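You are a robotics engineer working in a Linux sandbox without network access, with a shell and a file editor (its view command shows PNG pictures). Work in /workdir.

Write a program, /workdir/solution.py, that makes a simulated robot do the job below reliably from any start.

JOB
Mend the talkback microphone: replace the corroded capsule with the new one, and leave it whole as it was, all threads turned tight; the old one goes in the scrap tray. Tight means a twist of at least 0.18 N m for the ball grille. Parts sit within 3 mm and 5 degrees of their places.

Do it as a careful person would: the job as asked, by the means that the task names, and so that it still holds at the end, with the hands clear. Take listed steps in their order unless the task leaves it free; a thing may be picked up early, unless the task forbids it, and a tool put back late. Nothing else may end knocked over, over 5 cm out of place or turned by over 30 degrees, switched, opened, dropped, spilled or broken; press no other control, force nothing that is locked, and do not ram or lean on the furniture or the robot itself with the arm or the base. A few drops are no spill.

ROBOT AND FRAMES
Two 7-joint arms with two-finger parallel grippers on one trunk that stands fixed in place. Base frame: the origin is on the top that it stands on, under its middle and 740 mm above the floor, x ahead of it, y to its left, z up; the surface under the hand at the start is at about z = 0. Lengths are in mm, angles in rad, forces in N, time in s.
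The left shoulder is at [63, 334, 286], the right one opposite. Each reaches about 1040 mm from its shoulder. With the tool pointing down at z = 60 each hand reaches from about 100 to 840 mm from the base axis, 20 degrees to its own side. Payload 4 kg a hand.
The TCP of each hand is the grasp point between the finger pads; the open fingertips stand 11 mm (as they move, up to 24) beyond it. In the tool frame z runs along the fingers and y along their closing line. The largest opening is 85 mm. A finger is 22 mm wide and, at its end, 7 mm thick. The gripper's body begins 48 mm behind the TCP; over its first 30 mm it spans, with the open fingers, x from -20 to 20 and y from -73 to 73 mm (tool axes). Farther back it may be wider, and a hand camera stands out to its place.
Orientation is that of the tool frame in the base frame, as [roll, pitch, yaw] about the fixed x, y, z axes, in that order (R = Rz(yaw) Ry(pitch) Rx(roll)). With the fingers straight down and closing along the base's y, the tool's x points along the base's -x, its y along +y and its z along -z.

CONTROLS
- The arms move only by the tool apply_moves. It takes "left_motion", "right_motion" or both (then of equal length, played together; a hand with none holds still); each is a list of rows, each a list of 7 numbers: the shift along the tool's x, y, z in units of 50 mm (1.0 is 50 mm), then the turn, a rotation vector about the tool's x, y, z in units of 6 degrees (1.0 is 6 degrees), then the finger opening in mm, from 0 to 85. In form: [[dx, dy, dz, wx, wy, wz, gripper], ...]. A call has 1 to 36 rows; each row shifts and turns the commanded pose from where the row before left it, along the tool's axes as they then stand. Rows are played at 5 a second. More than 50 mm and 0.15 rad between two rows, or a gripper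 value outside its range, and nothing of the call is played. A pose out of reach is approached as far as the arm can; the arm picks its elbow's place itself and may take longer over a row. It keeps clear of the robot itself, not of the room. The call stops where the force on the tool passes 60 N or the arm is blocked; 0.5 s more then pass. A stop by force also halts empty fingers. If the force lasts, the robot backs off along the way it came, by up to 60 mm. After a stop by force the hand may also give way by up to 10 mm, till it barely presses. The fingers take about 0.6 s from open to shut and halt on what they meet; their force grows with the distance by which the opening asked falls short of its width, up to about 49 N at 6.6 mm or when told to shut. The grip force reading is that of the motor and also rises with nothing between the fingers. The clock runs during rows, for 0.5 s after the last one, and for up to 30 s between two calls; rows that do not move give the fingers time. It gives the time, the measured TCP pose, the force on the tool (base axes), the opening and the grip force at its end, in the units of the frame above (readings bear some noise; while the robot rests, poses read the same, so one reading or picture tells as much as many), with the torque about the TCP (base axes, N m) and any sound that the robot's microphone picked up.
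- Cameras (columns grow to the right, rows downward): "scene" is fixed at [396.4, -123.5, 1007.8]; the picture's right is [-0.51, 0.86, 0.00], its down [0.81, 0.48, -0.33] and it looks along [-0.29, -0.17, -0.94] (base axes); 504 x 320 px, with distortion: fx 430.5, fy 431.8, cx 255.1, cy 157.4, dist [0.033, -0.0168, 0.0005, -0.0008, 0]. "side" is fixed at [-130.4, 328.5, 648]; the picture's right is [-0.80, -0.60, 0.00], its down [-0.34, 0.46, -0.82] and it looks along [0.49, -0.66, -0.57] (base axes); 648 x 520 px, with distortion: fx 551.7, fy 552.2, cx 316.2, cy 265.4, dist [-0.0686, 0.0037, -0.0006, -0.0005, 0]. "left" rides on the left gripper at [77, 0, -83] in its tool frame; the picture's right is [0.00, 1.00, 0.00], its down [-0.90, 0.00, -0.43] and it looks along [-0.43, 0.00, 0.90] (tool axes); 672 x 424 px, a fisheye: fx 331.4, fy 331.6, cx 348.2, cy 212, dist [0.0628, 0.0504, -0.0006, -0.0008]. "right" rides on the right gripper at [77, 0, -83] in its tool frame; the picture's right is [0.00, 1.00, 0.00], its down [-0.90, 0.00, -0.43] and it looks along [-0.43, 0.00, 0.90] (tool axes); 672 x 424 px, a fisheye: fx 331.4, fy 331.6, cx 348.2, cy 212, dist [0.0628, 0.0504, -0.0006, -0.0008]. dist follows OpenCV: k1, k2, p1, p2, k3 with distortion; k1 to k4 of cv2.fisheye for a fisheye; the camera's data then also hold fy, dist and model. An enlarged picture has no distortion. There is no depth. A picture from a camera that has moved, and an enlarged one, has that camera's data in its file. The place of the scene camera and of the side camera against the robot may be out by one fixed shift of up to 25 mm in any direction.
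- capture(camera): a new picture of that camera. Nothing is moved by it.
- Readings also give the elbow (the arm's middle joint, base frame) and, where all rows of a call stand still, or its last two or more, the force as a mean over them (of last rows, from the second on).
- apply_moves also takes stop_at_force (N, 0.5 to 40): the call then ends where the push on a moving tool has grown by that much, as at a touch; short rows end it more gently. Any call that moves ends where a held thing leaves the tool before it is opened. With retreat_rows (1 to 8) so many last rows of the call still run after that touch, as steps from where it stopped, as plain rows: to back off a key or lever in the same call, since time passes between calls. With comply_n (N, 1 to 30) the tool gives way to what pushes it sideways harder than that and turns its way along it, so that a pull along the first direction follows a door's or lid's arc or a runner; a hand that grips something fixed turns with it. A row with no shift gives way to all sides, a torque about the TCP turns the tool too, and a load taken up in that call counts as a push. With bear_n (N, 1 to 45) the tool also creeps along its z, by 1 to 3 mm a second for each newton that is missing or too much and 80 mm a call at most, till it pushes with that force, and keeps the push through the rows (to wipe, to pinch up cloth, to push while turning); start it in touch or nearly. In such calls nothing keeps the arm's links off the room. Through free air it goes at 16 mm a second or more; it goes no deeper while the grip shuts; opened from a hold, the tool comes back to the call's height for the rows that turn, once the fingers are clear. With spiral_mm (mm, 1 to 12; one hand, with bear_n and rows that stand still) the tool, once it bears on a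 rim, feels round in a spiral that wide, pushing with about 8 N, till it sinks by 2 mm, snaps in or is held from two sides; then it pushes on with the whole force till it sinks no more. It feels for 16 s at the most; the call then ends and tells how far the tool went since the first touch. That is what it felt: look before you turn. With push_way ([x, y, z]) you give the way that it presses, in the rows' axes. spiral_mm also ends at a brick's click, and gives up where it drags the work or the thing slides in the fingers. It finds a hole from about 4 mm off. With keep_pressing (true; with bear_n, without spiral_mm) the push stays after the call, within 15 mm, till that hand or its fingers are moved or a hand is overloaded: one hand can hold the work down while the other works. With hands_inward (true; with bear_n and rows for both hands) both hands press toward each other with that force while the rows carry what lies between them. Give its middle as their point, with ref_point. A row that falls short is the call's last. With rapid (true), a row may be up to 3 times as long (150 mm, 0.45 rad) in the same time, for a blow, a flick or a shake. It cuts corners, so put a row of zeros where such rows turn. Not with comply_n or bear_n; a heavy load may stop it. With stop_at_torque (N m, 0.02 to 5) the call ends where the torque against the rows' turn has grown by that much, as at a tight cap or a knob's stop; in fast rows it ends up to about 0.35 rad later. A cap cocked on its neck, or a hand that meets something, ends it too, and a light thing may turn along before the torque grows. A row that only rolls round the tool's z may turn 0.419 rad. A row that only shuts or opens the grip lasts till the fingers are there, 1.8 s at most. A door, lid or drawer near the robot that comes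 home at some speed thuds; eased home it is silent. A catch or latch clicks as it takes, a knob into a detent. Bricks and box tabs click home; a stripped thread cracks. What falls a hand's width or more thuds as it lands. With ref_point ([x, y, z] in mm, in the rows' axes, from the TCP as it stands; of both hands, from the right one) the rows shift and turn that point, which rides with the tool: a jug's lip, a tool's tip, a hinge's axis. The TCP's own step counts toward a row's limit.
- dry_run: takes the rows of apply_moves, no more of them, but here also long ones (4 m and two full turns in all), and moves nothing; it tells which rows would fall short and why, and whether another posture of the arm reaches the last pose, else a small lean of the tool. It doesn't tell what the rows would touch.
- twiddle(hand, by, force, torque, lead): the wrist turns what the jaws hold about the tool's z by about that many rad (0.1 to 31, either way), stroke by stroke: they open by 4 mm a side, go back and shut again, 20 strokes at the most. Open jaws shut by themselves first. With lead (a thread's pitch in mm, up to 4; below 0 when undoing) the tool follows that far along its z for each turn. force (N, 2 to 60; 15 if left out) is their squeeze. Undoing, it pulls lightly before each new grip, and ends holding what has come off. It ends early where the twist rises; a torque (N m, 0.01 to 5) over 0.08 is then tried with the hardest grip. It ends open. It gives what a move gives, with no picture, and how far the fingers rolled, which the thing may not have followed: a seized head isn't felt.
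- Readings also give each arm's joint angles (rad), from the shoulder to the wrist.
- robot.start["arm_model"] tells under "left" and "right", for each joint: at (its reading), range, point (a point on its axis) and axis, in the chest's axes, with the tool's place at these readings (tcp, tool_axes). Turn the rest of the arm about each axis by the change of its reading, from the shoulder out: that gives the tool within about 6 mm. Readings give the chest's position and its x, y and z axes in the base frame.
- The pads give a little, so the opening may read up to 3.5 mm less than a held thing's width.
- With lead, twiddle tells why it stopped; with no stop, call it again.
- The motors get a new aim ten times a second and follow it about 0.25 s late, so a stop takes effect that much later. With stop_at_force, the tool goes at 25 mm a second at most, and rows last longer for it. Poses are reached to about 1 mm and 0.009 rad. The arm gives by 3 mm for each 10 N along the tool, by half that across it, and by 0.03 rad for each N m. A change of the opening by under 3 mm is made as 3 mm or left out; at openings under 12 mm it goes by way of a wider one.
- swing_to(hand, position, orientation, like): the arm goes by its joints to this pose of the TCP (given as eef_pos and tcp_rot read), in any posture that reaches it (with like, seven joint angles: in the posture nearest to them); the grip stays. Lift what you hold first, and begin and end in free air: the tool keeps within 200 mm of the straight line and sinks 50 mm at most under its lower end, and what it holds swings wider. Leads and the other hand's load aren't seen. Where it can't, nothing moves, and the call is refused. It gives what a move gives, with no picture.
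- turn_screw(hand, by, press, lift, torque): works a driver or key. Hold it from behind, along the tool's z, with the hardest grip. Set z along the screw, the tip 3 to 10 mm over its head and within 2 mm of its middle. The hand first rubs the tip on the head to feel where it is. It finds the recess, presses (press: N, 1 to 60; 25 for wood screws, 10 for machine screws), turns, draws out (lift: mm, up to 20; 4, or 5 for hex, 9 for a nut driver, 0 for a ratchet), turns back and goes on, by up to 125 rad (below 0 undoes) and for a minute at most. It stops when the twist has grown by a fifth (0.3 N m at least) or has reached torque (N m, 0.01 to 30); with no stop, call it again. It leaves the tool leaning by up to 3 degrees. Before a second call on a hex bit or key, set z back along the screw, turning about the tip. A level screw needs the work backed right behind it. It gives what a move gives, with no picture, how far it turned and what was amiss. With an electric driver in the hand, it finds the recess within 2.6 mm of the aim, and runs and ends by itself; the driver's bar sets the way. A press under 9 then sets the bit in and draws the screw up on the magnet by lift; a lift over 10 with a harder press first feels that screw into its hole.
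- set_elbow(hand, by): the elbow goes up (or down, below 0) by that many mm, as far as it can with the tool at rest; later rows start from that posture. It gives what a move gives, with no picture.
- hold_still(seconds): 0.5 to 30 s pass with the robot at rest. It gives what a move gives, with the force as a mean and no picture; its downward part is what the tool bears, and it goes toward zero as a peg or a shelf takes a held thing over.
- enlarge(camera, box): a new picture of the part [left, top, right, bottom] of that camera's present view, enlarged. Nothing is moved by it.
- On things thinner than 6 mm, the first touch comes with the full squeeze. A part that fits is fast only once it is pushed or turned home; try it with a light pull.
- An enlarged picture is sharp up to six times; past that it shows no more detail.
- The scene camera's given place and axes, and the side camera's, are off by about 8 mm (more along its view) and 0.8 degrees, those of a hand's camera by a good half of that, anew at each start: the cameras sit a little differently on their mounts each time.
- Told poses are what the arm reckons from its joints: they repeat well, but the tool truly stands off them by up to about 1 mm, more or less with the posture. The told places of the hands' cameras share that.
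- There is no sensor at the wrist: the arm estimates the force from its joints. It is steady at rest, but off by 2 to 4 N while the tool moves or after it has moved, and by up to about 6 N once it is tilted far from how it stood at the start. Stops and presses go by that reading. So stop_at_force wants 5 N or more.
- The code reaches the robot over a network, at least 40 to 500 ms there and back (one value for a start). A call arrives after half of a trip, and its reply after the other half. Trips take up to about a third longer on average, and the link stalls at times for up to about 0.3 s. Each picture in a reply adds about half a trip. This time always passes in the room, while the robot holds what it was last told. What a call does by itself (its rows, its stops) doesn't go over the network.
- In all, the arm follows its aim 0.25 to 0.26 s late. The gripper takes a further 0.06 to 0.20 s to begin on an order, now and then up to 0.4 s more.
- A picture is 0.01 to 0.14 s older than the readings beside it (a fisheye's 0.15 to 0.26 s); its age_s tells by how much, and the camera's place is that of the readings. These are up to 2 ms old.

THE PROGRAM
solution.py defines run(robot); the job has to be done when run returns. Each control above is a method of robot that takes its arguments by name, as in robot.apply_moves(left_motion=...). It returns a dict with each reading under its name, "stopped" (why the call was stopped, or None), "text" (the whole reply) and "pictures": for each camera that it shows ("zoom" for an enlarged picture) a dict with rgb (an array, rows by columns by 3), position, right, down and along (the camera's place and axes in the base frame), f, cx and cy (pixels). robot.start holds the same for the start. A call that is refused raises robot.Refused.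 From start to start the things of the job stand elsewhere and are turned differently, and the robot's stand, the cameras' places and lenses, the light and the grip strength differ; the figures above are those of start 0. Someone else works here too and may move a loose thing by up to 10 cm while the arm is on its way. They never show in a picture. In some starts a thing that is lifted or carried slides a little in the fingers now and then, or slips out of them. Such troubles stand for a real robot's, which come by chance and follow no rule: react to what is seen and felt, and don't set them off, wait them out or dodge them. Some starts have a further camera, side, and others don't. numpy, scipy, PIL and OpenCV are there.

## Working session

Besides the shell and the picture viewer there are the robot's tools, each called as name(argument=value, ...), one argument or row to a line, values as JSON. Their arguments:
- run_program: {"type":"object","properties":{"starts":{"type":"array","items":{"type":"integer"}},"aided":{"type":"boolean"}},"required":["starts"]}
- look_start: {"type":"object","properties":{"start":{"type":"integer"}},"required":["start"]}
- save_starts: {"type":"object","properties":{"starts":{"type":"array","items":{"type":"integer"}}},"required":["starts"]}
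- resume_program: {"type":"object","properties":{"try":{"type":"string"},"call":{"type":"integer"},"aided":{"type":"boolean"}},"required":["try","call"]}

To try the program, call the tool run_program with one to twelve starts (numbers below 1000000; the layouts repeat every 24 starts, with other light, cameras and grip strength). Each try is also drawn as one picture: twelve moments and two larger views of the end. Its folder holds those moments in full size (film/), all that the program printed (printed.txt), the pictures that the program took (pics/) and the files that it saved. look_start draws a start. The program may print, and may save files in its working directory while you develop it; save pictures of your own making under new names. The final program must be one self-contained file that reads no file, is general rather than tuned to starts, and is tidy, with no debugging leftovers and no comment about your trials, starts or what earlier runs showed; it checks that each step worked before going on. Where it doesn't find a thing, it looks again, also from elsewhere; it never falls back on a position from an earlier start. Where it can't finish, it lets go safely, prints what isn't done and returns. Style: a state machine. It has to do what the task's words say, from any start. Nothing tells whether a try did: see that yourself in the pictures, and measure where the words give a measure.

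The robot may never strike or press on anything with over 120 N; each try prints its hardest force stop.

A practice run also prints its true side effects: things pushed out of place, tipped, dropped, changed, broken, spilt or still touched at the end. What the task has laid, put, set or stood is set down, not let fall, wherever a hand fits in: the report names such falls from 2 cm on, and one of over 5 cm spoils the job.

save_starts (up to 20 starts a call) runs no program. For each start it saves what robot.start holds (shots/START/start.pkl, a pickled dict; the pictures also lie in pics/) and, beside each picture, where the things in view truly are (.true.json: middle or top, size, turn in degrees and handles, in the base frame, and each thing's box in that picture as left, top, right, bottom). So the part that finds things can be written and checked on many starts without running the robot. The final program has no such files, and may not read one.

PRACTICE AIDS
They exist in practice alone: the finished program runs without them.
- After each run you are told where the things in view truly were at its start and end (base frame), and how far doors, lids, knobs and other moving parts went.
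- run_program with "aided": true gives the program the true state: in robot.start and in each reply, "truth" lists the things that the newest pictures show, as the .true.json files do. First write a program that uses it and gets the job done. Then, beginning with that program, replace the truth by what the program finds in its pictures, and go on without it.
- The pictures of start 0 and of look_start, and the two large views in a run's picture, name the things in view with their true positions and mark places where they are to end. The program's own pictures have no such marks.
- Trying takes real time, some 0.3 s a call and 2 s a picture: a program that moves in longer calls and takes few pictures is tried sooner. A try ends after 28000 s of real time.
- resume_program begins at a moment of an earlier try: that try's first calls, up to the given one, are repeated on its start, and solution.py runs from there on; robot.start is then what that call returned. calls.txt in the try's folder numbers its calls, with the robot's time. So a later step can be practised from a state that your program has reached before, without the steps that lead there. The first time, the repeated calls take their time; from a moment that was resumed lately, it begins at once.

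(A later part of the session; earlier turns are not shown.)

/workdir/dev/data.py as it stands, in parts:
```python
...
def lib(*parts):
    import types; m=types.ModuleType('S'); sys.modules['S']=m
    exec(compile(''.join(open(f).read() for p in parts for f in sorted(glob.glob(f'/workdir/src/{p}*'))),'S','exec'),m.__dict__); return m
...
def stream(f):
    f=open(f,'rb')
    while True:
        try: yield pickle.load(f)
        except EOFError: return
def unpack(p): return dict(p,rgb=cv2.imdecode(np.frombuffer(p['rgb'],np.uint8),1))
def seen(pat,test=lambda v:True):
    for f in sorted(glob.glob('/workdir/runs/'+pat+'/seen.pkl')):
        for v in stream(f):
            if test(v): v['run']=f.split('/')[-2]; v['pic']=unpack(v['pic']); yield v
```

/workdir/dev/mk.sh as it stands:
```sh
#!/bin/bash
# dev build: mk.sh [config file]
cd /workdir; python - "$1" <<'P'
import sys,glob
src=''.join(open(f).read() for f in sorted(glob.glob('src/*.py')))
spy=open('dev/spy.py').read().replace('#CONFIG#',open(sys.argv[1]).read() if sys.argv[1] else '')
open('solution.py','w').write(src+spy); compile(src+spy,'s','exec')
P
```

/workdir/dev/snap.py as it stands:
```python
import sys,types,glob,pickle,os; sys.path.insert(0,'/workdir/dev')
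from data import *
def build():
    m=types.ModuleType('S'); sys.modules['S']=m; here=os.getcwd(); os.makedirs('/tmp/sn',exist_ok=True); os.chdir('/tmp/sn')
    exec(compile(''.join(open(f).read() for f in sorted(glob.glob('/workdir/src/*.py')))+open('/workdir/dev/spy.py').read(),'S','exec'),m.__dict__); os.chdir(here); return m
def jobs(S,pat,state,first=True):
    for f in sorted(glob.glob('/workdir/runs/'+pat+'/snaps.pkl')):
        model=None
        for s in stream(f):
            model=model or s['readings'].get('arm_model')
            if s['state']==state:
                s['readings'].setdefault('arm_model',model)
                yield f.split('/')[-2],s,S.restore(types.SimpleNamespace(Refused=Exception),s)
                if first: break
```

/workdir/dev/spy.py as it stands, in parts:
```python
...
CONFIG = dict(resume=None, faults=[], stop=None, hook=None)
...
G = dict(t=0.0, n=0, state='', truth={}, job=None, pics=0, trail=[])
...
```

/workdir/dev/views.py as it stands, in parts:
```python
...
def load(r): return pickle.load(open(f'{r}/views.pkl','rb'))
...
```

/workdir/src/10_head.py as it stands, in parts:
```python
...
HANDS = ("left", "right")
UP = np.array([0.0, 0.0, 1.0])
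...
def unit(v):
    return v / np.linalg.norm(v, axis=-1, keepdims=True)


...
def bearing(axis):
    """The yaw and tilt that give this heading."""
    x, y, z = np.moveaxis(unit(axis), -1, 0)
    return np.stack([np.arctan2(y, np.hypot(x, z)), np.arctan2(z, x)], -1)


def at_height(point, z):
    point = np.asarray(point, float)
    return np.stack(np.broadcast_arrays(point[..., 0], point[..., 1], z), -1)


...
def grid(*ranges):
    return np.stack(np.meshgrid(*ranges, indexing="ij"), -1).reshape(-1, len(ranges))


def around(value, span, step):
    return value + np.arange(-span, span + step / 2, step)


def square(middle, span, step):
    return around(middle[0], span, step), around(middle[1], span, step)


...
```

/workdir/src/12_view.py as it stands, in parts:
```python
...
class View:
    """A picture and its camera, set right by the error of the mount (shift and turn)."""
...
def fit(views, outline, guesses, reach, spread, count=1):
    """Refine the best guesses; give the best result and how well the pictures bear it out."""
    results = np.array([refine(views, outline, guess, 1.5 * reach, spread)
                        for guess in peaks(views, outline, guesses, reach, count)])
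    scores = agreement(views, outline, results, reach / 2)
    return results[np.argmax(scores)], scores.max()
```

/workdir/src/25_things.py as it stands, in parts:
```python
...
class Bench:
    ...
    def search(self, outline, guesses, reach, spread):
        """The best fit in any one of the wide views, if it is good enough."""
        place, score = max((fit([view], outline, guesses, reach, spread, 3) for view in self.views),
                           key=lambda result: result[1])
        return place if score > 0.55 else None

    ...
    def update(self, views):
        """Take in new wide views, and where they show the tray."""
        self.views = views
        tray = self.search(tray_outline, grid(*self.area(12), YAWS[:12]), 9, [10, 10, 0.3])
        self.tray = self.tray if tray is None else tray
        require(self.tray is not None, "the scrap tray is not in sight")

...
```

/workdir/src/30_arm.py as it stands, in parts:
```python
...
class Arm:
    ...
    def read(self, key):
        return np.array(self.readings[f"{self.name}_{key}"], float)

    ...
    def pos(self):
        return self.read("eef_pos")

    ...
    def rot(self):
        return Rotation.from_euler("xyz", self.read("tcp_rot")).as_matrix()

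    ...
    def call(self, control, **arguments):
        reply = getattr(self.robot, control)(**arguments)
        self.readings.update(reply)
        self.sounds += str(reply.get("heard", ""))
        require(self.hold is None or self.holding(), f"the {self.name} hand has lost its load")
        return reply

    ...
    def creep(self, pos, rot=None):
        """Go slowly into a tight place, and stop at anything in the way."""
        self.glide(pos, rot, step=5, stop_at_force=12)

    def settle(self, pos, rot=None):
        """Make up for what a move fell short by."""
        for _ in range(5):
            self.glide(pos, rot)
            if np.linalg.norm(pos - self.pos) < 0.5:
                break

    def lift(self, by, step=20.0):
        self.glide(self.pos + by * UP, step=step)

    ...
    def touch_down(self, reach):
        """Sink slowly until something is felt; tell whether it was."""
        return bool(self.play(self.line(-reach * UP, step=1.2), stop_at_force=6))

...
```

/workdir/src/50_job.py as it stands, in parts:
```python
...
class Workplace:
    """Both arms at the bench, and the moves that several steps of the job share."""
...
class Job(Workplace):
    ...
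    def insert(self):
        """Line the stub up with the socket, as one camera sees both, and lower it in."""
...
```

```bash
cd /workdir; for r in 71 80; do n=$(grep -n "TROUBLE the part does not go" runs/028_start$r/log.txt | head -1 | cut -d: -f1); m=$(head -$n runs/028_start$r/log.txt | grep -n "STATE COVER" | tail -1 | cut -d: -f1); sed -n "$((m-16)),$((m+26))p" runs/028_start$r/log.txt | grep -v "swing\|go " | sed -E 's/ +/ /g; s/Tz.*w /w /; s/q7.*//; s/cpu.*//' | cut -c1-130 | grep "fit\|truth\|STATE\|rows1[0-9] "; done
```

```text
 987.9 #550 fit <genexpr> tray_outline [121] [217.07 54.12 -1.21] score 1.00 
 987.9 #550 fit <genexpr> tray_outline [123] [214.69 55.03 -1.2 ] score 0.47 
 987.9 #550 fit discover ball_outline [122, 124] [241.01 -80.35 28.6 0. -1.57] score 0.96 
 987.9 #550 fit measure grille_outline [122, 124] [241.02 -80.29 28.6 0. -1.57] score 0.90 
 995.6 #554 fit measure grille_outline [125] [241.24 -80.69 28.6 0. -1.57] score 0.89 
 1000.8 #556 r rows17 [-0.71 0.37 80.21] 0.00 g75 -> [241.7 -80.5 34.6] F [-1.4 -1.7 -0.3] w 75.2 
 1002.0 #558 fit measure grille_outline [126] [241.29 -80.43 28.59 0. -1.57] score 0.94 
 1004.3 #559 truth ball grille [241.0, -80.0, 28.0] 21.0 0
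 1006.1 #560 truth ball grille [241.0, -66.0, 107.0] 21.0 0
 1006.1 #560 STATE COVER mic [255.88 250.08 0. ]
 1010.3 #561 truth ball grille [257.0, 229.0, 214.0] 102.0 1
 1011.5 #562 truth ball grille [256.0, 250.0, 224.0] 108.0 0
 1012.3 #563 truth ball grille [255.0, 250.0, 225.0] 108.0 0
 1013.2 #564 truth ball grille [257.0, 250.0, 225.0] 108.0 0
 1014.0 #565 truth ball grille [255.0, 249.0, 224.0] 108.0 0
 1014.9 #566 truth ball grille [256.0, 250.0, 224.0] 108.0 0
 1015.8 #567 truth ball grille [255.0, 250.0, 224.0] 108.0 1
 1016.9 #569 fit see_base base_outline [127] [255.79 249.46] score 0.82 
 1018.4 #571 fit cover grille_outline [128] [256.81 250.18 224.27 0. -1.57] score 0.76 
 1021.9 #572 r rows11 [10.77 -0.91 50.55] 0.00 g0 -> [253.6 249.3 179.2] F [-0.7 -2.2 -0.9] w 51.3 
 1021.9 #572 truth ball grille [254.0, 249.0, 173.0] 108.0 1
 1022.8 #573 truth ball grille [254.0, 249.0, 169.0] 108.0 0
 1025.1 #574 r rows13 [ 2.82 -0.07 14.73] 0.00 g0 -> [253.4 249.4 170.4] F [-2.6 -1.7 0.3] w lies on the row's line, as far along 
 1025.1 #574 truth ball grille [254.0, 249.0, 164.0] 108.0 1
 1025.9 #575 truth ball grille [254.0, 250.0, 169.0] 108.0 1
 1240.4 #656 fit <genexpr> tray_outline [142] [218.82 58.59 -1.29] score 1.00 
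 1240.4 #656 fit <genexpr> tray_outline [144] [216.7 59.55 -1.29] score 0.44 
 1240.4 #656 fit discover ball_outline [143, 145] [219.73 -77.77 28.6 0. -1.57] score 0.98 
 1240.4 #656 fit measure grille_outline [143, 145] [219.81 -77.76 28.6 0. -1.57] score 0.99 
 1249.1 #660 fit measure grille_outline [146] [220.13 -77.93 28.6 0. -1.57] score 0.99 
 1254.4 #662 r rows17 [-0.42 0.04 80.07] -0.00 g75 -> [220. -77.5 34.4] F [0.3 1.6 1.1] w 74.9 
 1255.5 #664 fit measure grille_outline [147] [220.38 -78.36 28.6 0. -1.57] score 0.92 
 1259.7 #666 truth ball grille [221.0, -63.0, 107.0] -73.0 0
 1259.7 #666 STATE COVER mic [254.74 250.16 0. ]
 1263.2 #667 truth ball grille [266.0, 137.0, 170.0] -17.0 2
 1265.5 #668 truth ball grille [259.0, 248.0, 224.0] 20.0 0
 1266.4 #669 truth ball grille [255.0, 250.0, 224.0] 22.0 0
 1268.1 #671 truth ball grille [253.0, 250.0, 224.0] 22.0 0
 1269.0 #672 truth ball grille [254.0, 250.0, 224.0] 22.0 0
 1269.8 #673 truth ball grille [254.0, 251.0, 224.0] 22.0 0
 1270.8 #674 truth ball grille [254.0, 250.0, 223.0] 22.0 0
 1272.0 #676 fit see_base base_outline [148] [254.68 249.6 ] score 0.78 
 1273.5 #678 fit cover grille_outline [149] [255.13 250.06 223.22 -0. -1.57] score 0.75 
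 1277.0 #679 r rows11 [ 9.17 -0.59 49.78] 0.00 g0 -> [254.2 248.8 179.4] F [-1.1 0.5 1.2] w 51.7 
 1277.0 #679 truth ball grille [255.0, 249.0, 173.0] 21.0 0
 1277.9 #680 truth ball grille [254.0, 250.0, 170.0] 22.0 0
 1278.7 #681 truth ball grille [253.0, 250.0, 169.0] 22.0 0
 1279.6 #682 truth ball grille [255.0, 249.0, 169.0] 21.0 0
```

```bash
cd /workdir; for r in 71 80; do n=$(grep -n "TROUBLE the part does not go" runs/028_start$r/log.txt | head -1 | cut -d: -f1); m=$(head -$n runs/028_start$r/log.txt | grep -n "STATE COVER" | tail -1 | cut -d: -f1); grep "truth talk" runs/028_start$r/log.txt | sed -E 's/ +/ /g' | cut -c1-80 | tail -4; sed -n "$m,${n}p" runs/028_start$r/log.txt | grep -A1 "stopped in" | grep -v "^--" | sed -E 's/ +/ /g; s/Tz.*//; s/.*-> /P/; s/.*grille/  T/; s/\.0//g' | tr '\n' ' ' | cut -c1-1500; echo;  sed -n "$m,${n}p" runs/028_start$r/log.txt | grep swing | tail -1 | sed -E 's/ +/ /g'; done; cat dev/feel.py | head -30
```

```text
 0.0 #0 truth talkback microphone [255.0, 250.0, 68.0] -90.0 0
 1374.8 #837 truth talkback microphone [254.0, 251.0, 68.0] -91.0 0
 1439.1 #890 truth talkback microphone [255.0, 252.0, 68.0] -94.0 0
P[253.4 249.4 170.4] F [-2.6 -1.7 0.3]    T [254, 249, 164] 108 1 P[252.4 250.6 170.9] F [-0.4 -2.2 0.5]    T [253, 251, 164] 108 1 P[253.6 248. 170.8] F [-2.9 -1.2 -0.5]    T [254, 248, 164] 108 1 P[254.5 250.5 170.8] F [-0.2 -1. 0.2]    T [255, 250, 164] 108 1 P[251.7 249.5 170.8] F [-1.9 -2.8 0.1]    T [252, 250, 164] 108 1 P[255.1 248.5 170.9] F [ 0.2 -3.5 1.1]    T [256, 248, 164] 108 1 P[253.1 250.9 170.9] F [-2.5 -1.4 1.5]    T [254, 251, 164] 108 1 P[253.2 247.9 170.6] F [-1.1 -4. -1. ]    T [254, 248, 164] 108 1 P[255.2 250.7 170.8] F [-1.5 -2. -0.1]    T [256, 251, 164] 108 1 P[252.1 250.7 170.8] F [-1.6 -3.7 0.5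]    T [252, 251, 164] 108 1 P[254.9 247.9 170.7] F [-1.6 -1.8 0.4]    T [255, 248, 164] 108 0 P[254.2 251.2 171. ] F [-1.2 -2.4 -0.1]    T [255, 251, 164] 107 0 P[251.7 248.6 170.7] F [-1.4 -2.3 -0.3]    T [252, 249, 164] 107 0 P[256.8 249. 170.8] F [-2. -3.5 0.2]    T [257, 249, 164] 107 0 P[252.3 251.5 170.6] F [-2.4 -2.1 1.4]    T [253, 252, 164] 107 0 P[253.4 247. 170.6] F [-1.1 -3.3 1. ]    T [254, 247, 164] 107 0 P[256.3 251.6 170.9] F [-0.5 -2.3 -0.1]    T [257, 252, 164] 107 0 P[250.9 249.7 170.8] F [-3.7 -3.7 1.1]    T [251, 250, 164] 107 0 P[255.6 247.4 170.6] F [-0.8 -3.1 0.3]    T [256, 247, 164] 107 0 P[253.5 253. 170.6] F [-0.1 -2. 0.5]    T [254, 253, 164] 107 0 P[252.1 246.9 170.7] F [-1.4 -2.4 0. ]    T [253, 247, 164] 107 0 P[257.1 250.2 170.8] F [-0.4 -2.7 0.1]    T [258, 250, 164] 107 0 P[250.6 251.4 170.6] F [-1.3 -2.2 -1.2]    T [251, 

 1011.5 #562 r swing -> [255.9 250. 230.3] F [-1.3 -2.3 -0.2] Tz -0.02 w 51.3 q [ 1.51 0.77 0.41 1.01 -0.11 1.35 1.94] like 0.06 
 0.0 #0 truth talkback microphone [255.0, 250.0, 68.0] -90.0 0
P[253.9 249.4 170.6] F [-0.6 0. 1.7]    T [254, 249, 164] 21 0 P[253.1 250.7 170.7] F [-0.7 0.2 2.7]    T [254, 251, 164] 21 0 P[253.2 248.1 170.7] F [-0.9 0.5 3. ]    T [254, 248, 164] 21 0 P[253.9 250.9 170.8] F [-0.6 -0.1 1. ]    T [254, 251, 164] 21 0 P[252. 249.8 170.7] F [-0.8 1.1 2. ]    T [253, 250, 164] 21 0 P[255.1 249.3 170.7] F [-0.3 0.1 2.2]    T [256, 249, 164] 21 0 P[252.9 251.5 170.7] F [-1.5 -0.1 1.8]    T [253, 251, 164] 21 0 P[252.5 248.5 170.6] F [-0.5 0. 1.8]    T [253, 248, 164] 21 0 P[255.3 250.5 170.9] F [-1. -0.6 2.2]    T [256, 250, 164] 21 0 P[251.3 251.8 170.9] F [-1. 0.8 2. ]    T [252, 252, 164] 21 0 P[254.8 247.4 170.6] F [-0.1 0.5 2. ]    T [255, 247, 164] 21 0 P[254. 252.6 170.7] F [-0.5 -0.5 1.8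]    T [254, 252, 164] 21 0 P[251.4 248.4 170.7] F [0.1 0.8 2.7]    T [252, 248, 164] 21 0 P[256.5 249.7 170.4] F [-1.1 -0.5 1.7]    T [257, 250, 164] 21 1 P[252.1 252.4 170.4] F [0. 0.6 2. ]    T [252, 252, 164] 21 0 P[253.3 247. 170.9] F [-0.6 0.5 1.4]    T [254, 247, 164] 21 0 P[255.5 251.9 170.6] F [-0.1 -0.4 2.7]    T [256, 252, 164] 21 0 P[250.1 250.2 170.5] F [-0.6 0.3 2. ]    T [250, 250, 164] 21 0 P[256.1 247.7 170.7] F [0.5 0.6 1.2]    T [257, 248, 164] 20 0 P[253.3 253.8 170.6] F [-0.8 1.3 1.6]    T [254, 253, 164] 20 0 P[251. 247.4 170.6] F [0.1 0.2 3.4]    T [252, 247, 164] 20 0 P[257.1 250.6 170.6] F [-0.4 -1. 2. ]    T [257, 250, 164] 20 0 P[250.8 252.2 170.6] F [0.9 0. 2.8]    T [251, 252, 164] 20 0 P[254.3 246. 170.6] F [-1.3 -0.5 2.7]

 1266.4 #669 r swing -> [254.2 249.9 230.9] F [-0.3 -0.1 1.6] Tz 0.1 w 51.7 q [ 1.51 0.76 0.4 1.02 -0.11 1.33 1.94] like 0.07 
import re,glob,sys,numpy as np
np.set_printoptions(precision=1,suppress=True,sign=' ')
for f in sorted(glob.glob('/workdir/runs/'+sys.argv[1]+'/log.txt')):
    state='';T=[];last=None;fits=[]
    for l in open(f):
        m=re.match(r'\s*([\d.]+) #(\d+) STATE (\w+)',l)
        if m:
            if state==sys.argv[2] and T:
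                T=np.array(T); print(f.split('/')[-2][1:3],f.split('start')[1][:3].strip('/'),h,len(T),'last-first',(T[-1]-T[0]),'misses at',np.sort(np.linalg.norm(T[:-1,:2]-T[-1,:2],axis=1))[:5],*fits)
            state=m[3];T=[];fits=[]
        m=re.search(r'fit (cover|insert|see_base) .*score (\S+)',l)
        if m: fits.append(m[2])
        m=re.match(r'\s*([\d.]+) #(\d+)\s+([lr]) rows.*-> \[(.*?)\]',l)
        if m and 'force on the tool' in l: T.append(np.array(m[4].split(),float)); h=m[3]
```

```bash
cd /workdir; python dev/feel.py '02[1578]*' COVER | sed -E 's/ +/ /g; s/last-first//; s/misses at/m/' | cut -c1-90; diff <(sed -n '/def feel_in/,/^class/p' dev/src_bak3/50_job.py) <(sed -n '/def feel_in/,/^class/p' src/50_job.py)
```

```text
21 48 r 6  [ 0.1 0.8 -4.7] m [ 0.8 1.3 1.7 2. 2. ] 0.66 0.66
21 50 l 1  [ 0. 0. 0.] m [] 0.79 0.56
21 52 r 1  [ 0. 0. 0.] m [] 0.80 0.65
21 57 l 19  [-2.4 1.1 -0.1] m [ 1. 1.3 1.5 1.5 1.8] 0.81 0.26
21 57 l 6  [ 0.6 1.8 -4.9] m [ 1.7 1.9 2. 2.5 2.5] 0.80 0.21
21 59 l 6  [ 1.3 1.1 -4.8] m [ 1.7 1.7 1.7 2.3 3. ] 0.65 0.66
21 62 l 2  [-0.8 0.8 -4.2] m [ 1.1] 0.63 0.67
21 69 l 1  [ 0. 0. 0.] m [] 0.48 0.41
21 69 l 1  [ 0. 0. 0.] m [] 0.49 0.37
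21 69 l 1  [ 0. 0. 0.] m [] 0.65 0.52
21 70 l 1  [ 0. 0. 0.] m [] 0.49 0.67
21 73 r 5  [ 1.5 0.6 -4.3] m [ 1.6 1.8 2.7 2.8] 0.82 0.76
21 75 r 11  [ 0.5 -1.2 -4.5] m [ 1.2 1.2 1.3 1.4 2. ] 0.80 0.64
25 53 r 7  [-1.4 0.7 -5. ] m [ 0.6 1.6 1.7 2. 2.2] 0.81 0.81
25 55 r 1  [ 0. 0. 0.] m [] 0.80 0.57
25 56 r 1  [ 0. 0. 0.] m [] 0.78 0.60
25 58 r 1  [ 0. 0. 0.] m [] 0.78 0.69
25 60 r 1  [ 0. 0. 0.] m [] 0.80 0.57
25 61 r 1  [ 0. 0. 0.] m [] 0.82 0.62
25 63 r 4  [ 0.8 -1.3 -5.1] m [ 1.5 2.3 3.1] 0.76 0.59
25 65 r 1  [ 0. 0. 0.] m [] 0.79 0.51
25 78 r 4  [ 1. -1. -4.8] m [ 1.4 1.5 2. ] 0.84 0.50
25 90 r 13  [ 1.8 0. -5. ] m [ 1.3 1.7 1.7 1.8 1.8] 0.79 0.36
25 91 r 1  [ 0. 0. 0.] m [] 0.77 0.62
27 68 r 1  [ 0. 0. 0.] m [] 0.76 0.43
27 68 r 1  [ 0. 0. 0.] m [] 0.83 0.34
27 68 r 1  [ 0. 0. 0.] m [] 0.83 0.35
27 68 r 1  [ 0. 0. 0.] m [] 0.76 0.46
27 68 r 1  [ 0. 0. 0.] m [] 0.78 0.31
27 71 r 3  [-0.4 -1.2 -4.3] m [ 1.3 1.5] 0.78 0.75
27 77 r 1  [ 0. 0. 0.] m [] 0.82 0.38
27 77 r 1  [ 0. 0. 0.] m [] 0.80 0.48
27 77 r 1  [ 0. 0. 0.] m [] 0.79 0.49
27 77 r 1  [ 0. 0. 0.] m [] 0.80 0.46
27 77 r 15  [-0.9 0.9 -6.6] m [ 0.1 1.1 1.1 1.3 1.3] 0.81 0.52
27 79 r 4  [ 1.9 0.5 -0.2] m [ 1.3 2. 2.3] 0.81 0.87
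27 80 r 14  [ 2.5 -0.5 -5. ] m [ 1.2 1.4 2.1 2.2 2.4] 0.79 0.77
27 81 r 1  [ 0. 0. 0.] m [] 0.80 0.66
27 82 r 1  [ 0. 0. 0.] m [] 0.82 0.39
27 82 r 1  [ 0. 0. 0.] m [] 0.77 0.47
27 82 r 1  [ 0. 0. 0.] m [] 0.82 0.46
27 82 r 1  [ 0. 0. 0.] m [] 0.82 0.51
27 82 r 1  [ 0. 0. 0.] m [] 0.88 0.66
28 71 r 25  [ 2.5 3.7 0.4] m [ 1.6 2.4 2.5 2.5 3. ] 0.82 0.76
28 71 r 3  [ 0.9 -2.3 -5. ] m [ 1.6 2.5] 0.79 0.72
28 74 r 1  [ 0. 0. 0.] m [] 0.78 0.52
28 74 r 1  [ 0. 0. 0.] m [] 0.76 0.38
28 74 r 1  [ 0. 0. 0.] m [] 0.77 0.43
28 74 r 5  [-1.9 -0.5 -5.1] m [ 1.3 1.8 2. 2.6] 0.79 0.59
28 77 r 1  [ 0. 0. 0.] m [] 0.79 0.63
28 80 r 25  [ 1.4 3.1 0. ] m [ 0.6 1.3 2. 2.1 2.4] 0.78 0.75
28 80 r 3  [ 0.5 -0.4 -4.9] m [ 0.6 1.9] 0.79 0.64
28 92 r 1  [ 0. 0. 0.] m [] 0.78 0.63
28 93 r 4  [ 0.8 0.4 -4.9] m [ 0.9 1. 1.7] 0.87 0.58
2c2
<         """Lower the held part into its seat, whose rim it meets at the aim; else try round it."""
---
>         """Lower the held part into the seat whose rim is at the aim, trying along a spiral."""
5,6c5,6
<         for offset in [np.zeros(3), *heading(YAWS[::4]), *2 * heading(YAWS[1::2])]:
<             arm.settle(aim + offset + 4 * UP)
---
>         for step in range(25):
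>             arm.settle(aim + 0.75 * math.sqrt(step) * heading(2.4 * step) + 4 * UP)
```

```bash
cd /workdir; grep -n "spiral_mm" dev/*.py | cut -c1-220; grep -l "spiral" runs/0[01]*/calls.txt 2>/dev/null | head; grep -h -i "spiral" runs/0[01]*/printed.txt 2>/dev/null | cut -c1-400 | head -8
```

```text
(no output)
```

```bash
cd /workdir; cat > dev/c_spiral.py <<'E'
def feel(self, aim, depth):
    arm = self.arm
    arm.creep(aim + 8 * UP)
    for k, off in enumerate([(0, 0), (0, 0), (2, 0), (-1, 2), (-1, -2), (3, 2), (0, 0)]):
        arm.settle(aim + [*off, 4])
        arm.touch_down(depth + 10); p = arm.pos; t = G['t']
        r = arm.call('apply_moves', **{arm.name + '_motion': [[0] * 6 + [0]] * 3}, bear_n=CONFIG['bear'], spiral_mm=5, push_way=(-UP @ arm.rot).tolist())
        m = G['truth']['talkback microphone']; g = G['truth'][CONFIG['thing']]
        print(off, (p - aim).round(1), (arm.pos - aim).round(1), f"{G['t'] - t:.0f}s", arm.read('ft_force'), g['centre'], g['tilt'], m['centre'], m['yaw'], m['tilt'], str(r['stopped'])[:150])
        if k == 0: print(r['text'][:500])
        arm.lift(aim[2] + 6 - arm.pos[2], 3)
    raise Halt
Workplace.feel_in = feel
CONFIG.update(resume=('028_start71', 560), bear=8, thing='ball grille', cap=5000)
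E
dev/mk.sh dev/c_spiral.py
```

```text
(no output)
```

resume_program(
  try="028_start71",
  call=560,
  aided=true,
)

```text
start 71: the program ran to its end; ended at 1145 s after 53 calls; force stops 0; side effects: mr grille is still touched; mr dead was dropped, not set down; picture: runs/029_start71/film.png
truly, at the start (base frame, mm): new capsule middle [294.0, 544.0, 12.0], turned 1.0 degrees; ball grille middle [255.0, 250.0, 156.0], turned -90.0 degrees; scrap top [215.0, 55.0, 4.0], turned -70.0 degrees; microphone leaflet middle [417.0, 222.0, 143.0], turned -91.0 degrees; scrap tray middle [215.0, 55.0, 13.0], turned -70.0 degrees; maple block middle [660.0, -40.0, 135.0], turned 90.0 degrees; blue patch plug middle [380.0, -136.0, 7.0], turned 2.0 degrees; blue patch plug middle [340.0, -136.0, 7.0], turned 2.0 degrees; purple patch plug middle [420.0, -136.0, 7.0], turned 2.0 degrees; yellow patch plug middle [300.0, -136.0, 7.0], turned 2.0 degrees; purple patch plug middle [460.0, -136.0, 7.0], turned 2.0 degrees; middle fret middle [565.0, 300.0, 146.0], slid to 0.0 (shut 0.0, open 2.0); talkback microphone middle [255.0, 250.0, 68.0], turned -90.0 degrees; yellow patch plug middle [260.0, -136.0, 7.0], turned 2.0 degrees; guitar neck middle [565.0, 300.0, 133.0], turned 90.0 degrees; green patch plug middle [380.0, 635.0, 7.0], turned -178.0 degrees
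truly, at the end (base frame, mm): new capsule middle [255.0, 247.0, 146.0], turned 116.0 degrees; ball grille middle [256.0, 243.0, 164.0], turned 108.0 degrees; corroded capsule middle [226.0, 28.0, 21.0], turned -41.0 degrees; scrap top [216.0, 55.0, 4.0], turned -70.0 degrees; talkback microphone middle [255.0, 246.0, 68.0], turned -87.0 degrees; microphone leaflet middle [417.0, 222.0, 143.0], turned -91.0 degrees; scrap tray middle [216.0, 55.0, 13.0], turned -70.0 degrees; capsule board middle [243.0, 444.0, 7.0], turned -76.0 degrees; middle fret middle [565.0, 300.0, 146.0], slid to 0.0 (shut 0.0, open 2.0); guitar neck middle [565.0, 300.0, 133.0], turned 90.0 degrees; yellow patch plug middle [260.0, -136.0, 7.0], turned -180.0 degrees; yellow patch plug middle [299.0, -135.0, 7.0], turned 4.0 degrees; red patch plug middle [260.0, 635.0, 7.0], turned -178.0 degrees; red patch plug middle [300.0, 635.0, 7.0], turned -178.0 degrees; blue patch plug middle [356.0, -140.0, 7.0], turned -9.0 degrees; blue patch plug middle [380.0, -136.0, 7.0], turned 0.0 degrees
truly, parts that move: middle fret slides from 0 (shut) to 2 (open) mm: 0 at the start, 0 to 0 on the way, 0 at the end; fret press lever turns from 0 (shut) to 100 (open) degrees: -0 at the start, -0 to -0 on the way, -0 at the end; fret press ram slides from 0 (shut) to 25 (open) mm: 0 at the start, 0 to 0 on the way, 0 at the end
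(0, 0) [-0.3  0.4 -0.8] [ 1.8  0.2 -5.9] 5s [-1.2 -2.6 -0.2] [255.0, 250.0, 159.0] 0 [255.0, 250.0, 68.0] -90.0 0 stopped in row 3 (right hand): it sank and bears again, or is held from two sides; the commanded pose is now the measured one
time_s: 1030.5
left_eef_pos: [130.0, 680.2, 430.1]
left_tcp_rot: [-3.141, 0.002, -2.354]
left_ft_force: [0.1, -0.2, 1.1]
left_mean force: [0.08, -0.27, 1.06]
left_torque: [0.15, -0.14, -0.02]
left_gripper_width: 39.1
left_finger_force: 0.1
left_joint angles: [-1.361, 0.106, 0.019, 1.353, -0.003, 1.682, -2.548]
left_elbow: [64.0, 375.0, 703.9]
right_eef_pos: [255.0, 249.7, 165.4]
right_tcp_rot: [-3.142, 0.18, 3.14]
right_ft_force: [-1.2, -2.6, -0.2]
right_mean force: [-2.37, -2.21, 5.83]
right_to
(0, 0) [-0.3  0.4 -0.8] [-0.5  4.2 -1.2] 8s [-1.8 -3.8  0.1] [253.0, 254.0, 164.0] 1 [255.0, 250.0, 68.0] -90.0 0 stopped in row 3 (right hand): it sank and bears again, or is held from two sides; the commanded pose is now the measured one
(2, 0) [ 1.8  0.2 -5.8] [ 2.1  0.1 -5.8] 17s [0.4 4.8 5.8] [255.0, 250.0, 159.0] 0 [255.0, 250.0, 68.0] -90.0 0 None
(-1, 2) [-1.6  2.2 -1. ] [ 2.3  0.3 -6.1] 17s [-0.7 -0.4  5.6] [256.0, 250.0, 159.0] 0 [256.0, 250.0, 68.0] -90.0 0 None
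(-1, -2) [-0.9 -2.4 -1. ] [-2.8  0.2 -1. ] 5s [-0.8 -3.3  0.4] [250.0, 249.0, 164.0] 1 [256.0, 250.0, 68.0] -90.0 0 stopped in row 3 (right hand): it sank and bears again, or is held from two sides; the commanded pose is now the measured one
(3, 2) [ 3.9  1.9 -1. ] [ 2.3  0.6 -6.1] 5s [-0.1 -2.8  0.8] [256.0, 250.0, 159.0] 0 [256.0, 250.0, 68.0] -90.0 0 stopped in row 3 (right hand): it sank and bears again, or is held from two sides; the commanded pose is now the measured one
(0, 0) [ 0.5 -0.3 -1.4] [ 2.7 -2.1 -6.2] 17s [-1.9  2.3  6.2] [256.0, 247.0, 159.0] 0 [256.0, 247.0, 68.0] -88.0 0 None
cover
```

```bash
cd /workdir; cat > dev/t_aim.py <<'E'
import sys,re; sys.path.insert(0,'/workdir/dev')
from snap import *
S=build(); out=[]
for f in sorted(glob.glob('/workdir/runs/02[1578]*')):
    L=open(f+'/log.txt').read().split('\n'); snaps=None
    for i,l in enumerate(L):
        if 'STATE COVER' not in l: continue
        j=next(k for k in range(i+1,len(L)) if 'STATE' in L[k] or 'END' in L[k]); B=L[i:j]
        if any('TROUBLE' in x for x in B): continue
        n=int(re.search(r'#(\d+)',l)[1]); ids=[int(re.search(r'\[(\d+)\]',x)[1]) for x in B if 'fit cover' in x or 'fit see_base' in x]
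        T=[np.array(re.search(r'-> \[(.*?)\]',x)[1].split(),float) for x in B if 'force on the tool' in x]
        s=next(s for s in stream(f+'/snaps.pkl') if s['n']==n and s['state']=='COVER'); a=s['arms'][S.HANDS.index(s['arm'])]
        V=[v for v in stream(f+'/seen.pkl') if v['id'] in ids]
        out.append(dict(run=f.split('/')[-1],T=T,hold=a['hold'],lean=a['lean'],mic=s['bench']['mic'],V=V))
pickle.dump(out,open('/tmp/aim.pkl','wb')); print(len(out))
E
python dev/t_aim.py; cat > dev/t_aim2.py <<'E'
import sys,re; sys.path.insert(0,'/workdir/dev')
from data import *
S=lib('1','2'); D=pickle.load(open('/tmp/aim.pkl','rb')); R=[]
for d in D:
    vb,vg=d['V']; pos,rot=vg['pos'],vg['rot']; prior=d['hold'][1]
    place,sc=S.fit([S.View(unpack(vb['pic']),vb['mount'])],S.base_outline,S.grid(*S.square(d['mic'],12,2)),2.,5); mic=np.append(place+d['lean'],0)
    x,_,z=prior; slid=S.grid(S.around(x,8,.5),S.around(0,.5,.5),S.around(z+3,9,.5))@rot.T
    g=np.column_stack([pos+slid,np.tile(S.bearing(-S.UP),(len(slid),1))]); w=S.View(unpack(vg['pic']),vg['mount'])
    pose,s2=S.fit([w],S.grille_outline,g,.6,(1,1,1,.001,.001))
    F=np.array([S.unit(S.at_height(rot[:,0],0)),S.unit(S.at_height(rot[:,1],0)),S.UP])
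    need=S.at_height(mic,159.3)-d['T'][-1]   # the offset of the ball from the TCP that would have hit
    print(d['run'][1:3],d['run'][-2:],len(d['T']),f'pitch {np.degrees(np.arcsin(rot[2,0])):3.0f} {s2:.2f}','fit',F@(pose[:3]-pos-need),'prior',F@(rot@prior-need),'mic',F@S.at_height(d['mic']-mic,0))
    R.append([*(F@(pose[:3]-pos-need)),*(F@(rot@prior-need))])
print(np.median(R,0),np.std(R,0))
E
python dev/t_aim2.py | sed -E 's/ +/ /g; s/\[ /[/g'
```

```text
33
21 48 6 pitch 20 0.75 fit [-0.59 0.34 -0.47] prior [0.32 0.13 6.59] mic [0.65 -0.01 0. ]
21 50 1 pitch 0 0.64 fit [0.05 0.83 0.06] prior [1.07 0.58 0.5 ] mic [0.11 0.39 0. ]
21 52 1 pitch -0 0.68 fit [-1.06 -0.03 -0.71] prior [-0.13 0.52 0.59] mic [-0.26 0.56 0. ]
21 57 6 pitch 1 0.61 fit [-0.13 0.21 0.48] prior [-1.87 0.44 -0.91] mic [-0.12 0.08 0. ]
21 59 6 pitch 20 0.66 fit [-0.89 0.99 -1.53] prior [0.34 0.13 0.41] mic [0.17 0.43 0. ]
21 62 2 pitch 20 0.78 fit [0.06 0.37 0.32] prior [0.42 -0.06 0.99] mic [-0.02 0.19 0. ]
21 69 1 pitch -30 0.50 fit [-0.49 0.63 0.72] prior [-0.01 0.84 0.7 ] mic [-0.06 0.29 0. ]
21 70 1 pitch 30 0.67 fit [0.08 0.61 -0.45] prior [-0.5 1.22 0.11] mic [-0.76 0.3 0. ]
21 73 5 pitch -10 0.68 fit [-1.36 -0.55 -0.35] prior [-0.54 -0.09 0.89] mic [0.22 -0.47 0. ]
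21 75 11 pitch 0 0.71 fit [-1.14 -0.13 -0.37] prior [-0.14 -0.56 0.6 ] mic [0.16 -0.21 0. ]
25 53 7 pitch -10 0.81 fit [-0.98 0.7 -0.53] prior [-0.03 0.12 0.5 ] mic [0.08 0.27 0. ]
25 55 1 pitch 0 0.57 fit [-0.63 -0.13 -0.4 ] prior [0.19 0.38 0.09] mic [0.49 0.01 0. ]
25 56 1 pitch -1 0.60 fit [-0.68 -0.31 -0.66] prior [0. -0.03 0.3 ] mic [0.04 -0.39 0. ]
25 58 1 pitch 0 0.69 fit [-0.24 0.07 -0.12] prior [-0.22 -0.35 0.2 ] mic [-0.12 -0.26 0. ]
25 60 1 pitch -0 0.57 fit [-0.23 -0.4 0.22] prior [0.36 -0.65 1.1 ] mic [-0.33 -0.08 0. ]
25 61 1 pitch 0 0.62 fit [-0.59 -0.51 0.02] prior [-0.31 -0.3 0.2 ] mic [0.02 0.02 0. ]
25 63 4 pitch 1 0.59 fit [-1.56 -0.87 -1.49] prior [-0.32 -0.38 0.2 ] mic [0.05 -0.58 0. ]
25 65 1 pitch -0 0.51 fit [-0.4 0.38 0.45] prior [0.59 -0.37 0.5 ] mic [0.07 -0.19 0. ]
25 78 4 pitch -0 0.50 fit [-1.05 -0.62 -0.63] prior [-0.5 -0.29 0.2 ] mic [-0.3 -0. 0. ]
25 90 13 pitch -0 0.36 fit [-1.59 1.12 -0.27] prior [-0.24 -0.26 0.2 ] mic [0.11 0.24 0. ]
25 91 1 pitch 0 0.62 fit [-0.39 0.07 -0.75] prior [-0.15 -0.39 0.39] mic [0.22 0.08 0. ]
27 71 3 pitch 0 0.75 fit [-1.03 0.66 -0.77] prior [-0.55 -0.08 0.3 ] mic [0.32 0.11 0. ]
27 77 15 pitch -10 0.52 fit [1.68 -0.09 0.82] prior [-5.23 0.18 2. ] mic [0.06 0.33 0. ]
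27 79 4 pitch -10 0.87 fit [-0.71 0.96 2.71] prior [2.39 1.25 4.7 ] mic [0.4 -0.19 0. ]
27 80 14 pitch -0 0.77 fit [-2.35 -0.35 -1.52] prior [-0.15 -0.27 0.29] mic [-0.01 0.12 0. ]
27 81 1 pitch 0 0.66 fit [-0.22 0.2 -0.06] prior [0.13 0.08 0.2 ] mic [-0.18 0.06 0. ]
27 82 1 pitch -20 0.62 fit [-0.84 -0.04 -1.38] prior [0.07 0.38 0.11] mic [0.68 0.29 0. ]
28 71 3 pitch -0 0.72 fit [-1.07 -0.24 -0.36] prior [-0.65 -0.78 0.6 ] mic [-0.17 0.08 0. ]
28 74 5 pitch -21 0.59 fit [-0.23 1.38 -0.2 ] prior [1.26 0.71 0.6 ] mic [0.12 0.79 0. ]
28 77 1 pitch -0 0.63 fit [-0.44 -0.36 -0.29] prior [-0.1 -0.46 0.69] mic [-0.26 -0.06 0. ]
28 80 3 pitch 0 0.64 fit [-0.56 -0.22 -1.02] prior [-0.01 0.05 0.3 ] mic [0.25 0.12 0. ]
28 92 1 pitch -10 0.64 fit [-0.77 -0.67 -0.14] prior [-0.28 -0.19 0.3 ] mic [0.19 -0.06 0. ]
28 93 4 pitch 0 0.58 fit [-0.66 0.38 -0.38] prior [0.82 0.85 0.3 ] mic [0.05 0.29 0. ]
[-0.63 0.07 -0.36 -0.1 -0.03 0.39] [0.66 0.56 0.79 1.13 0.51 1.34]
```

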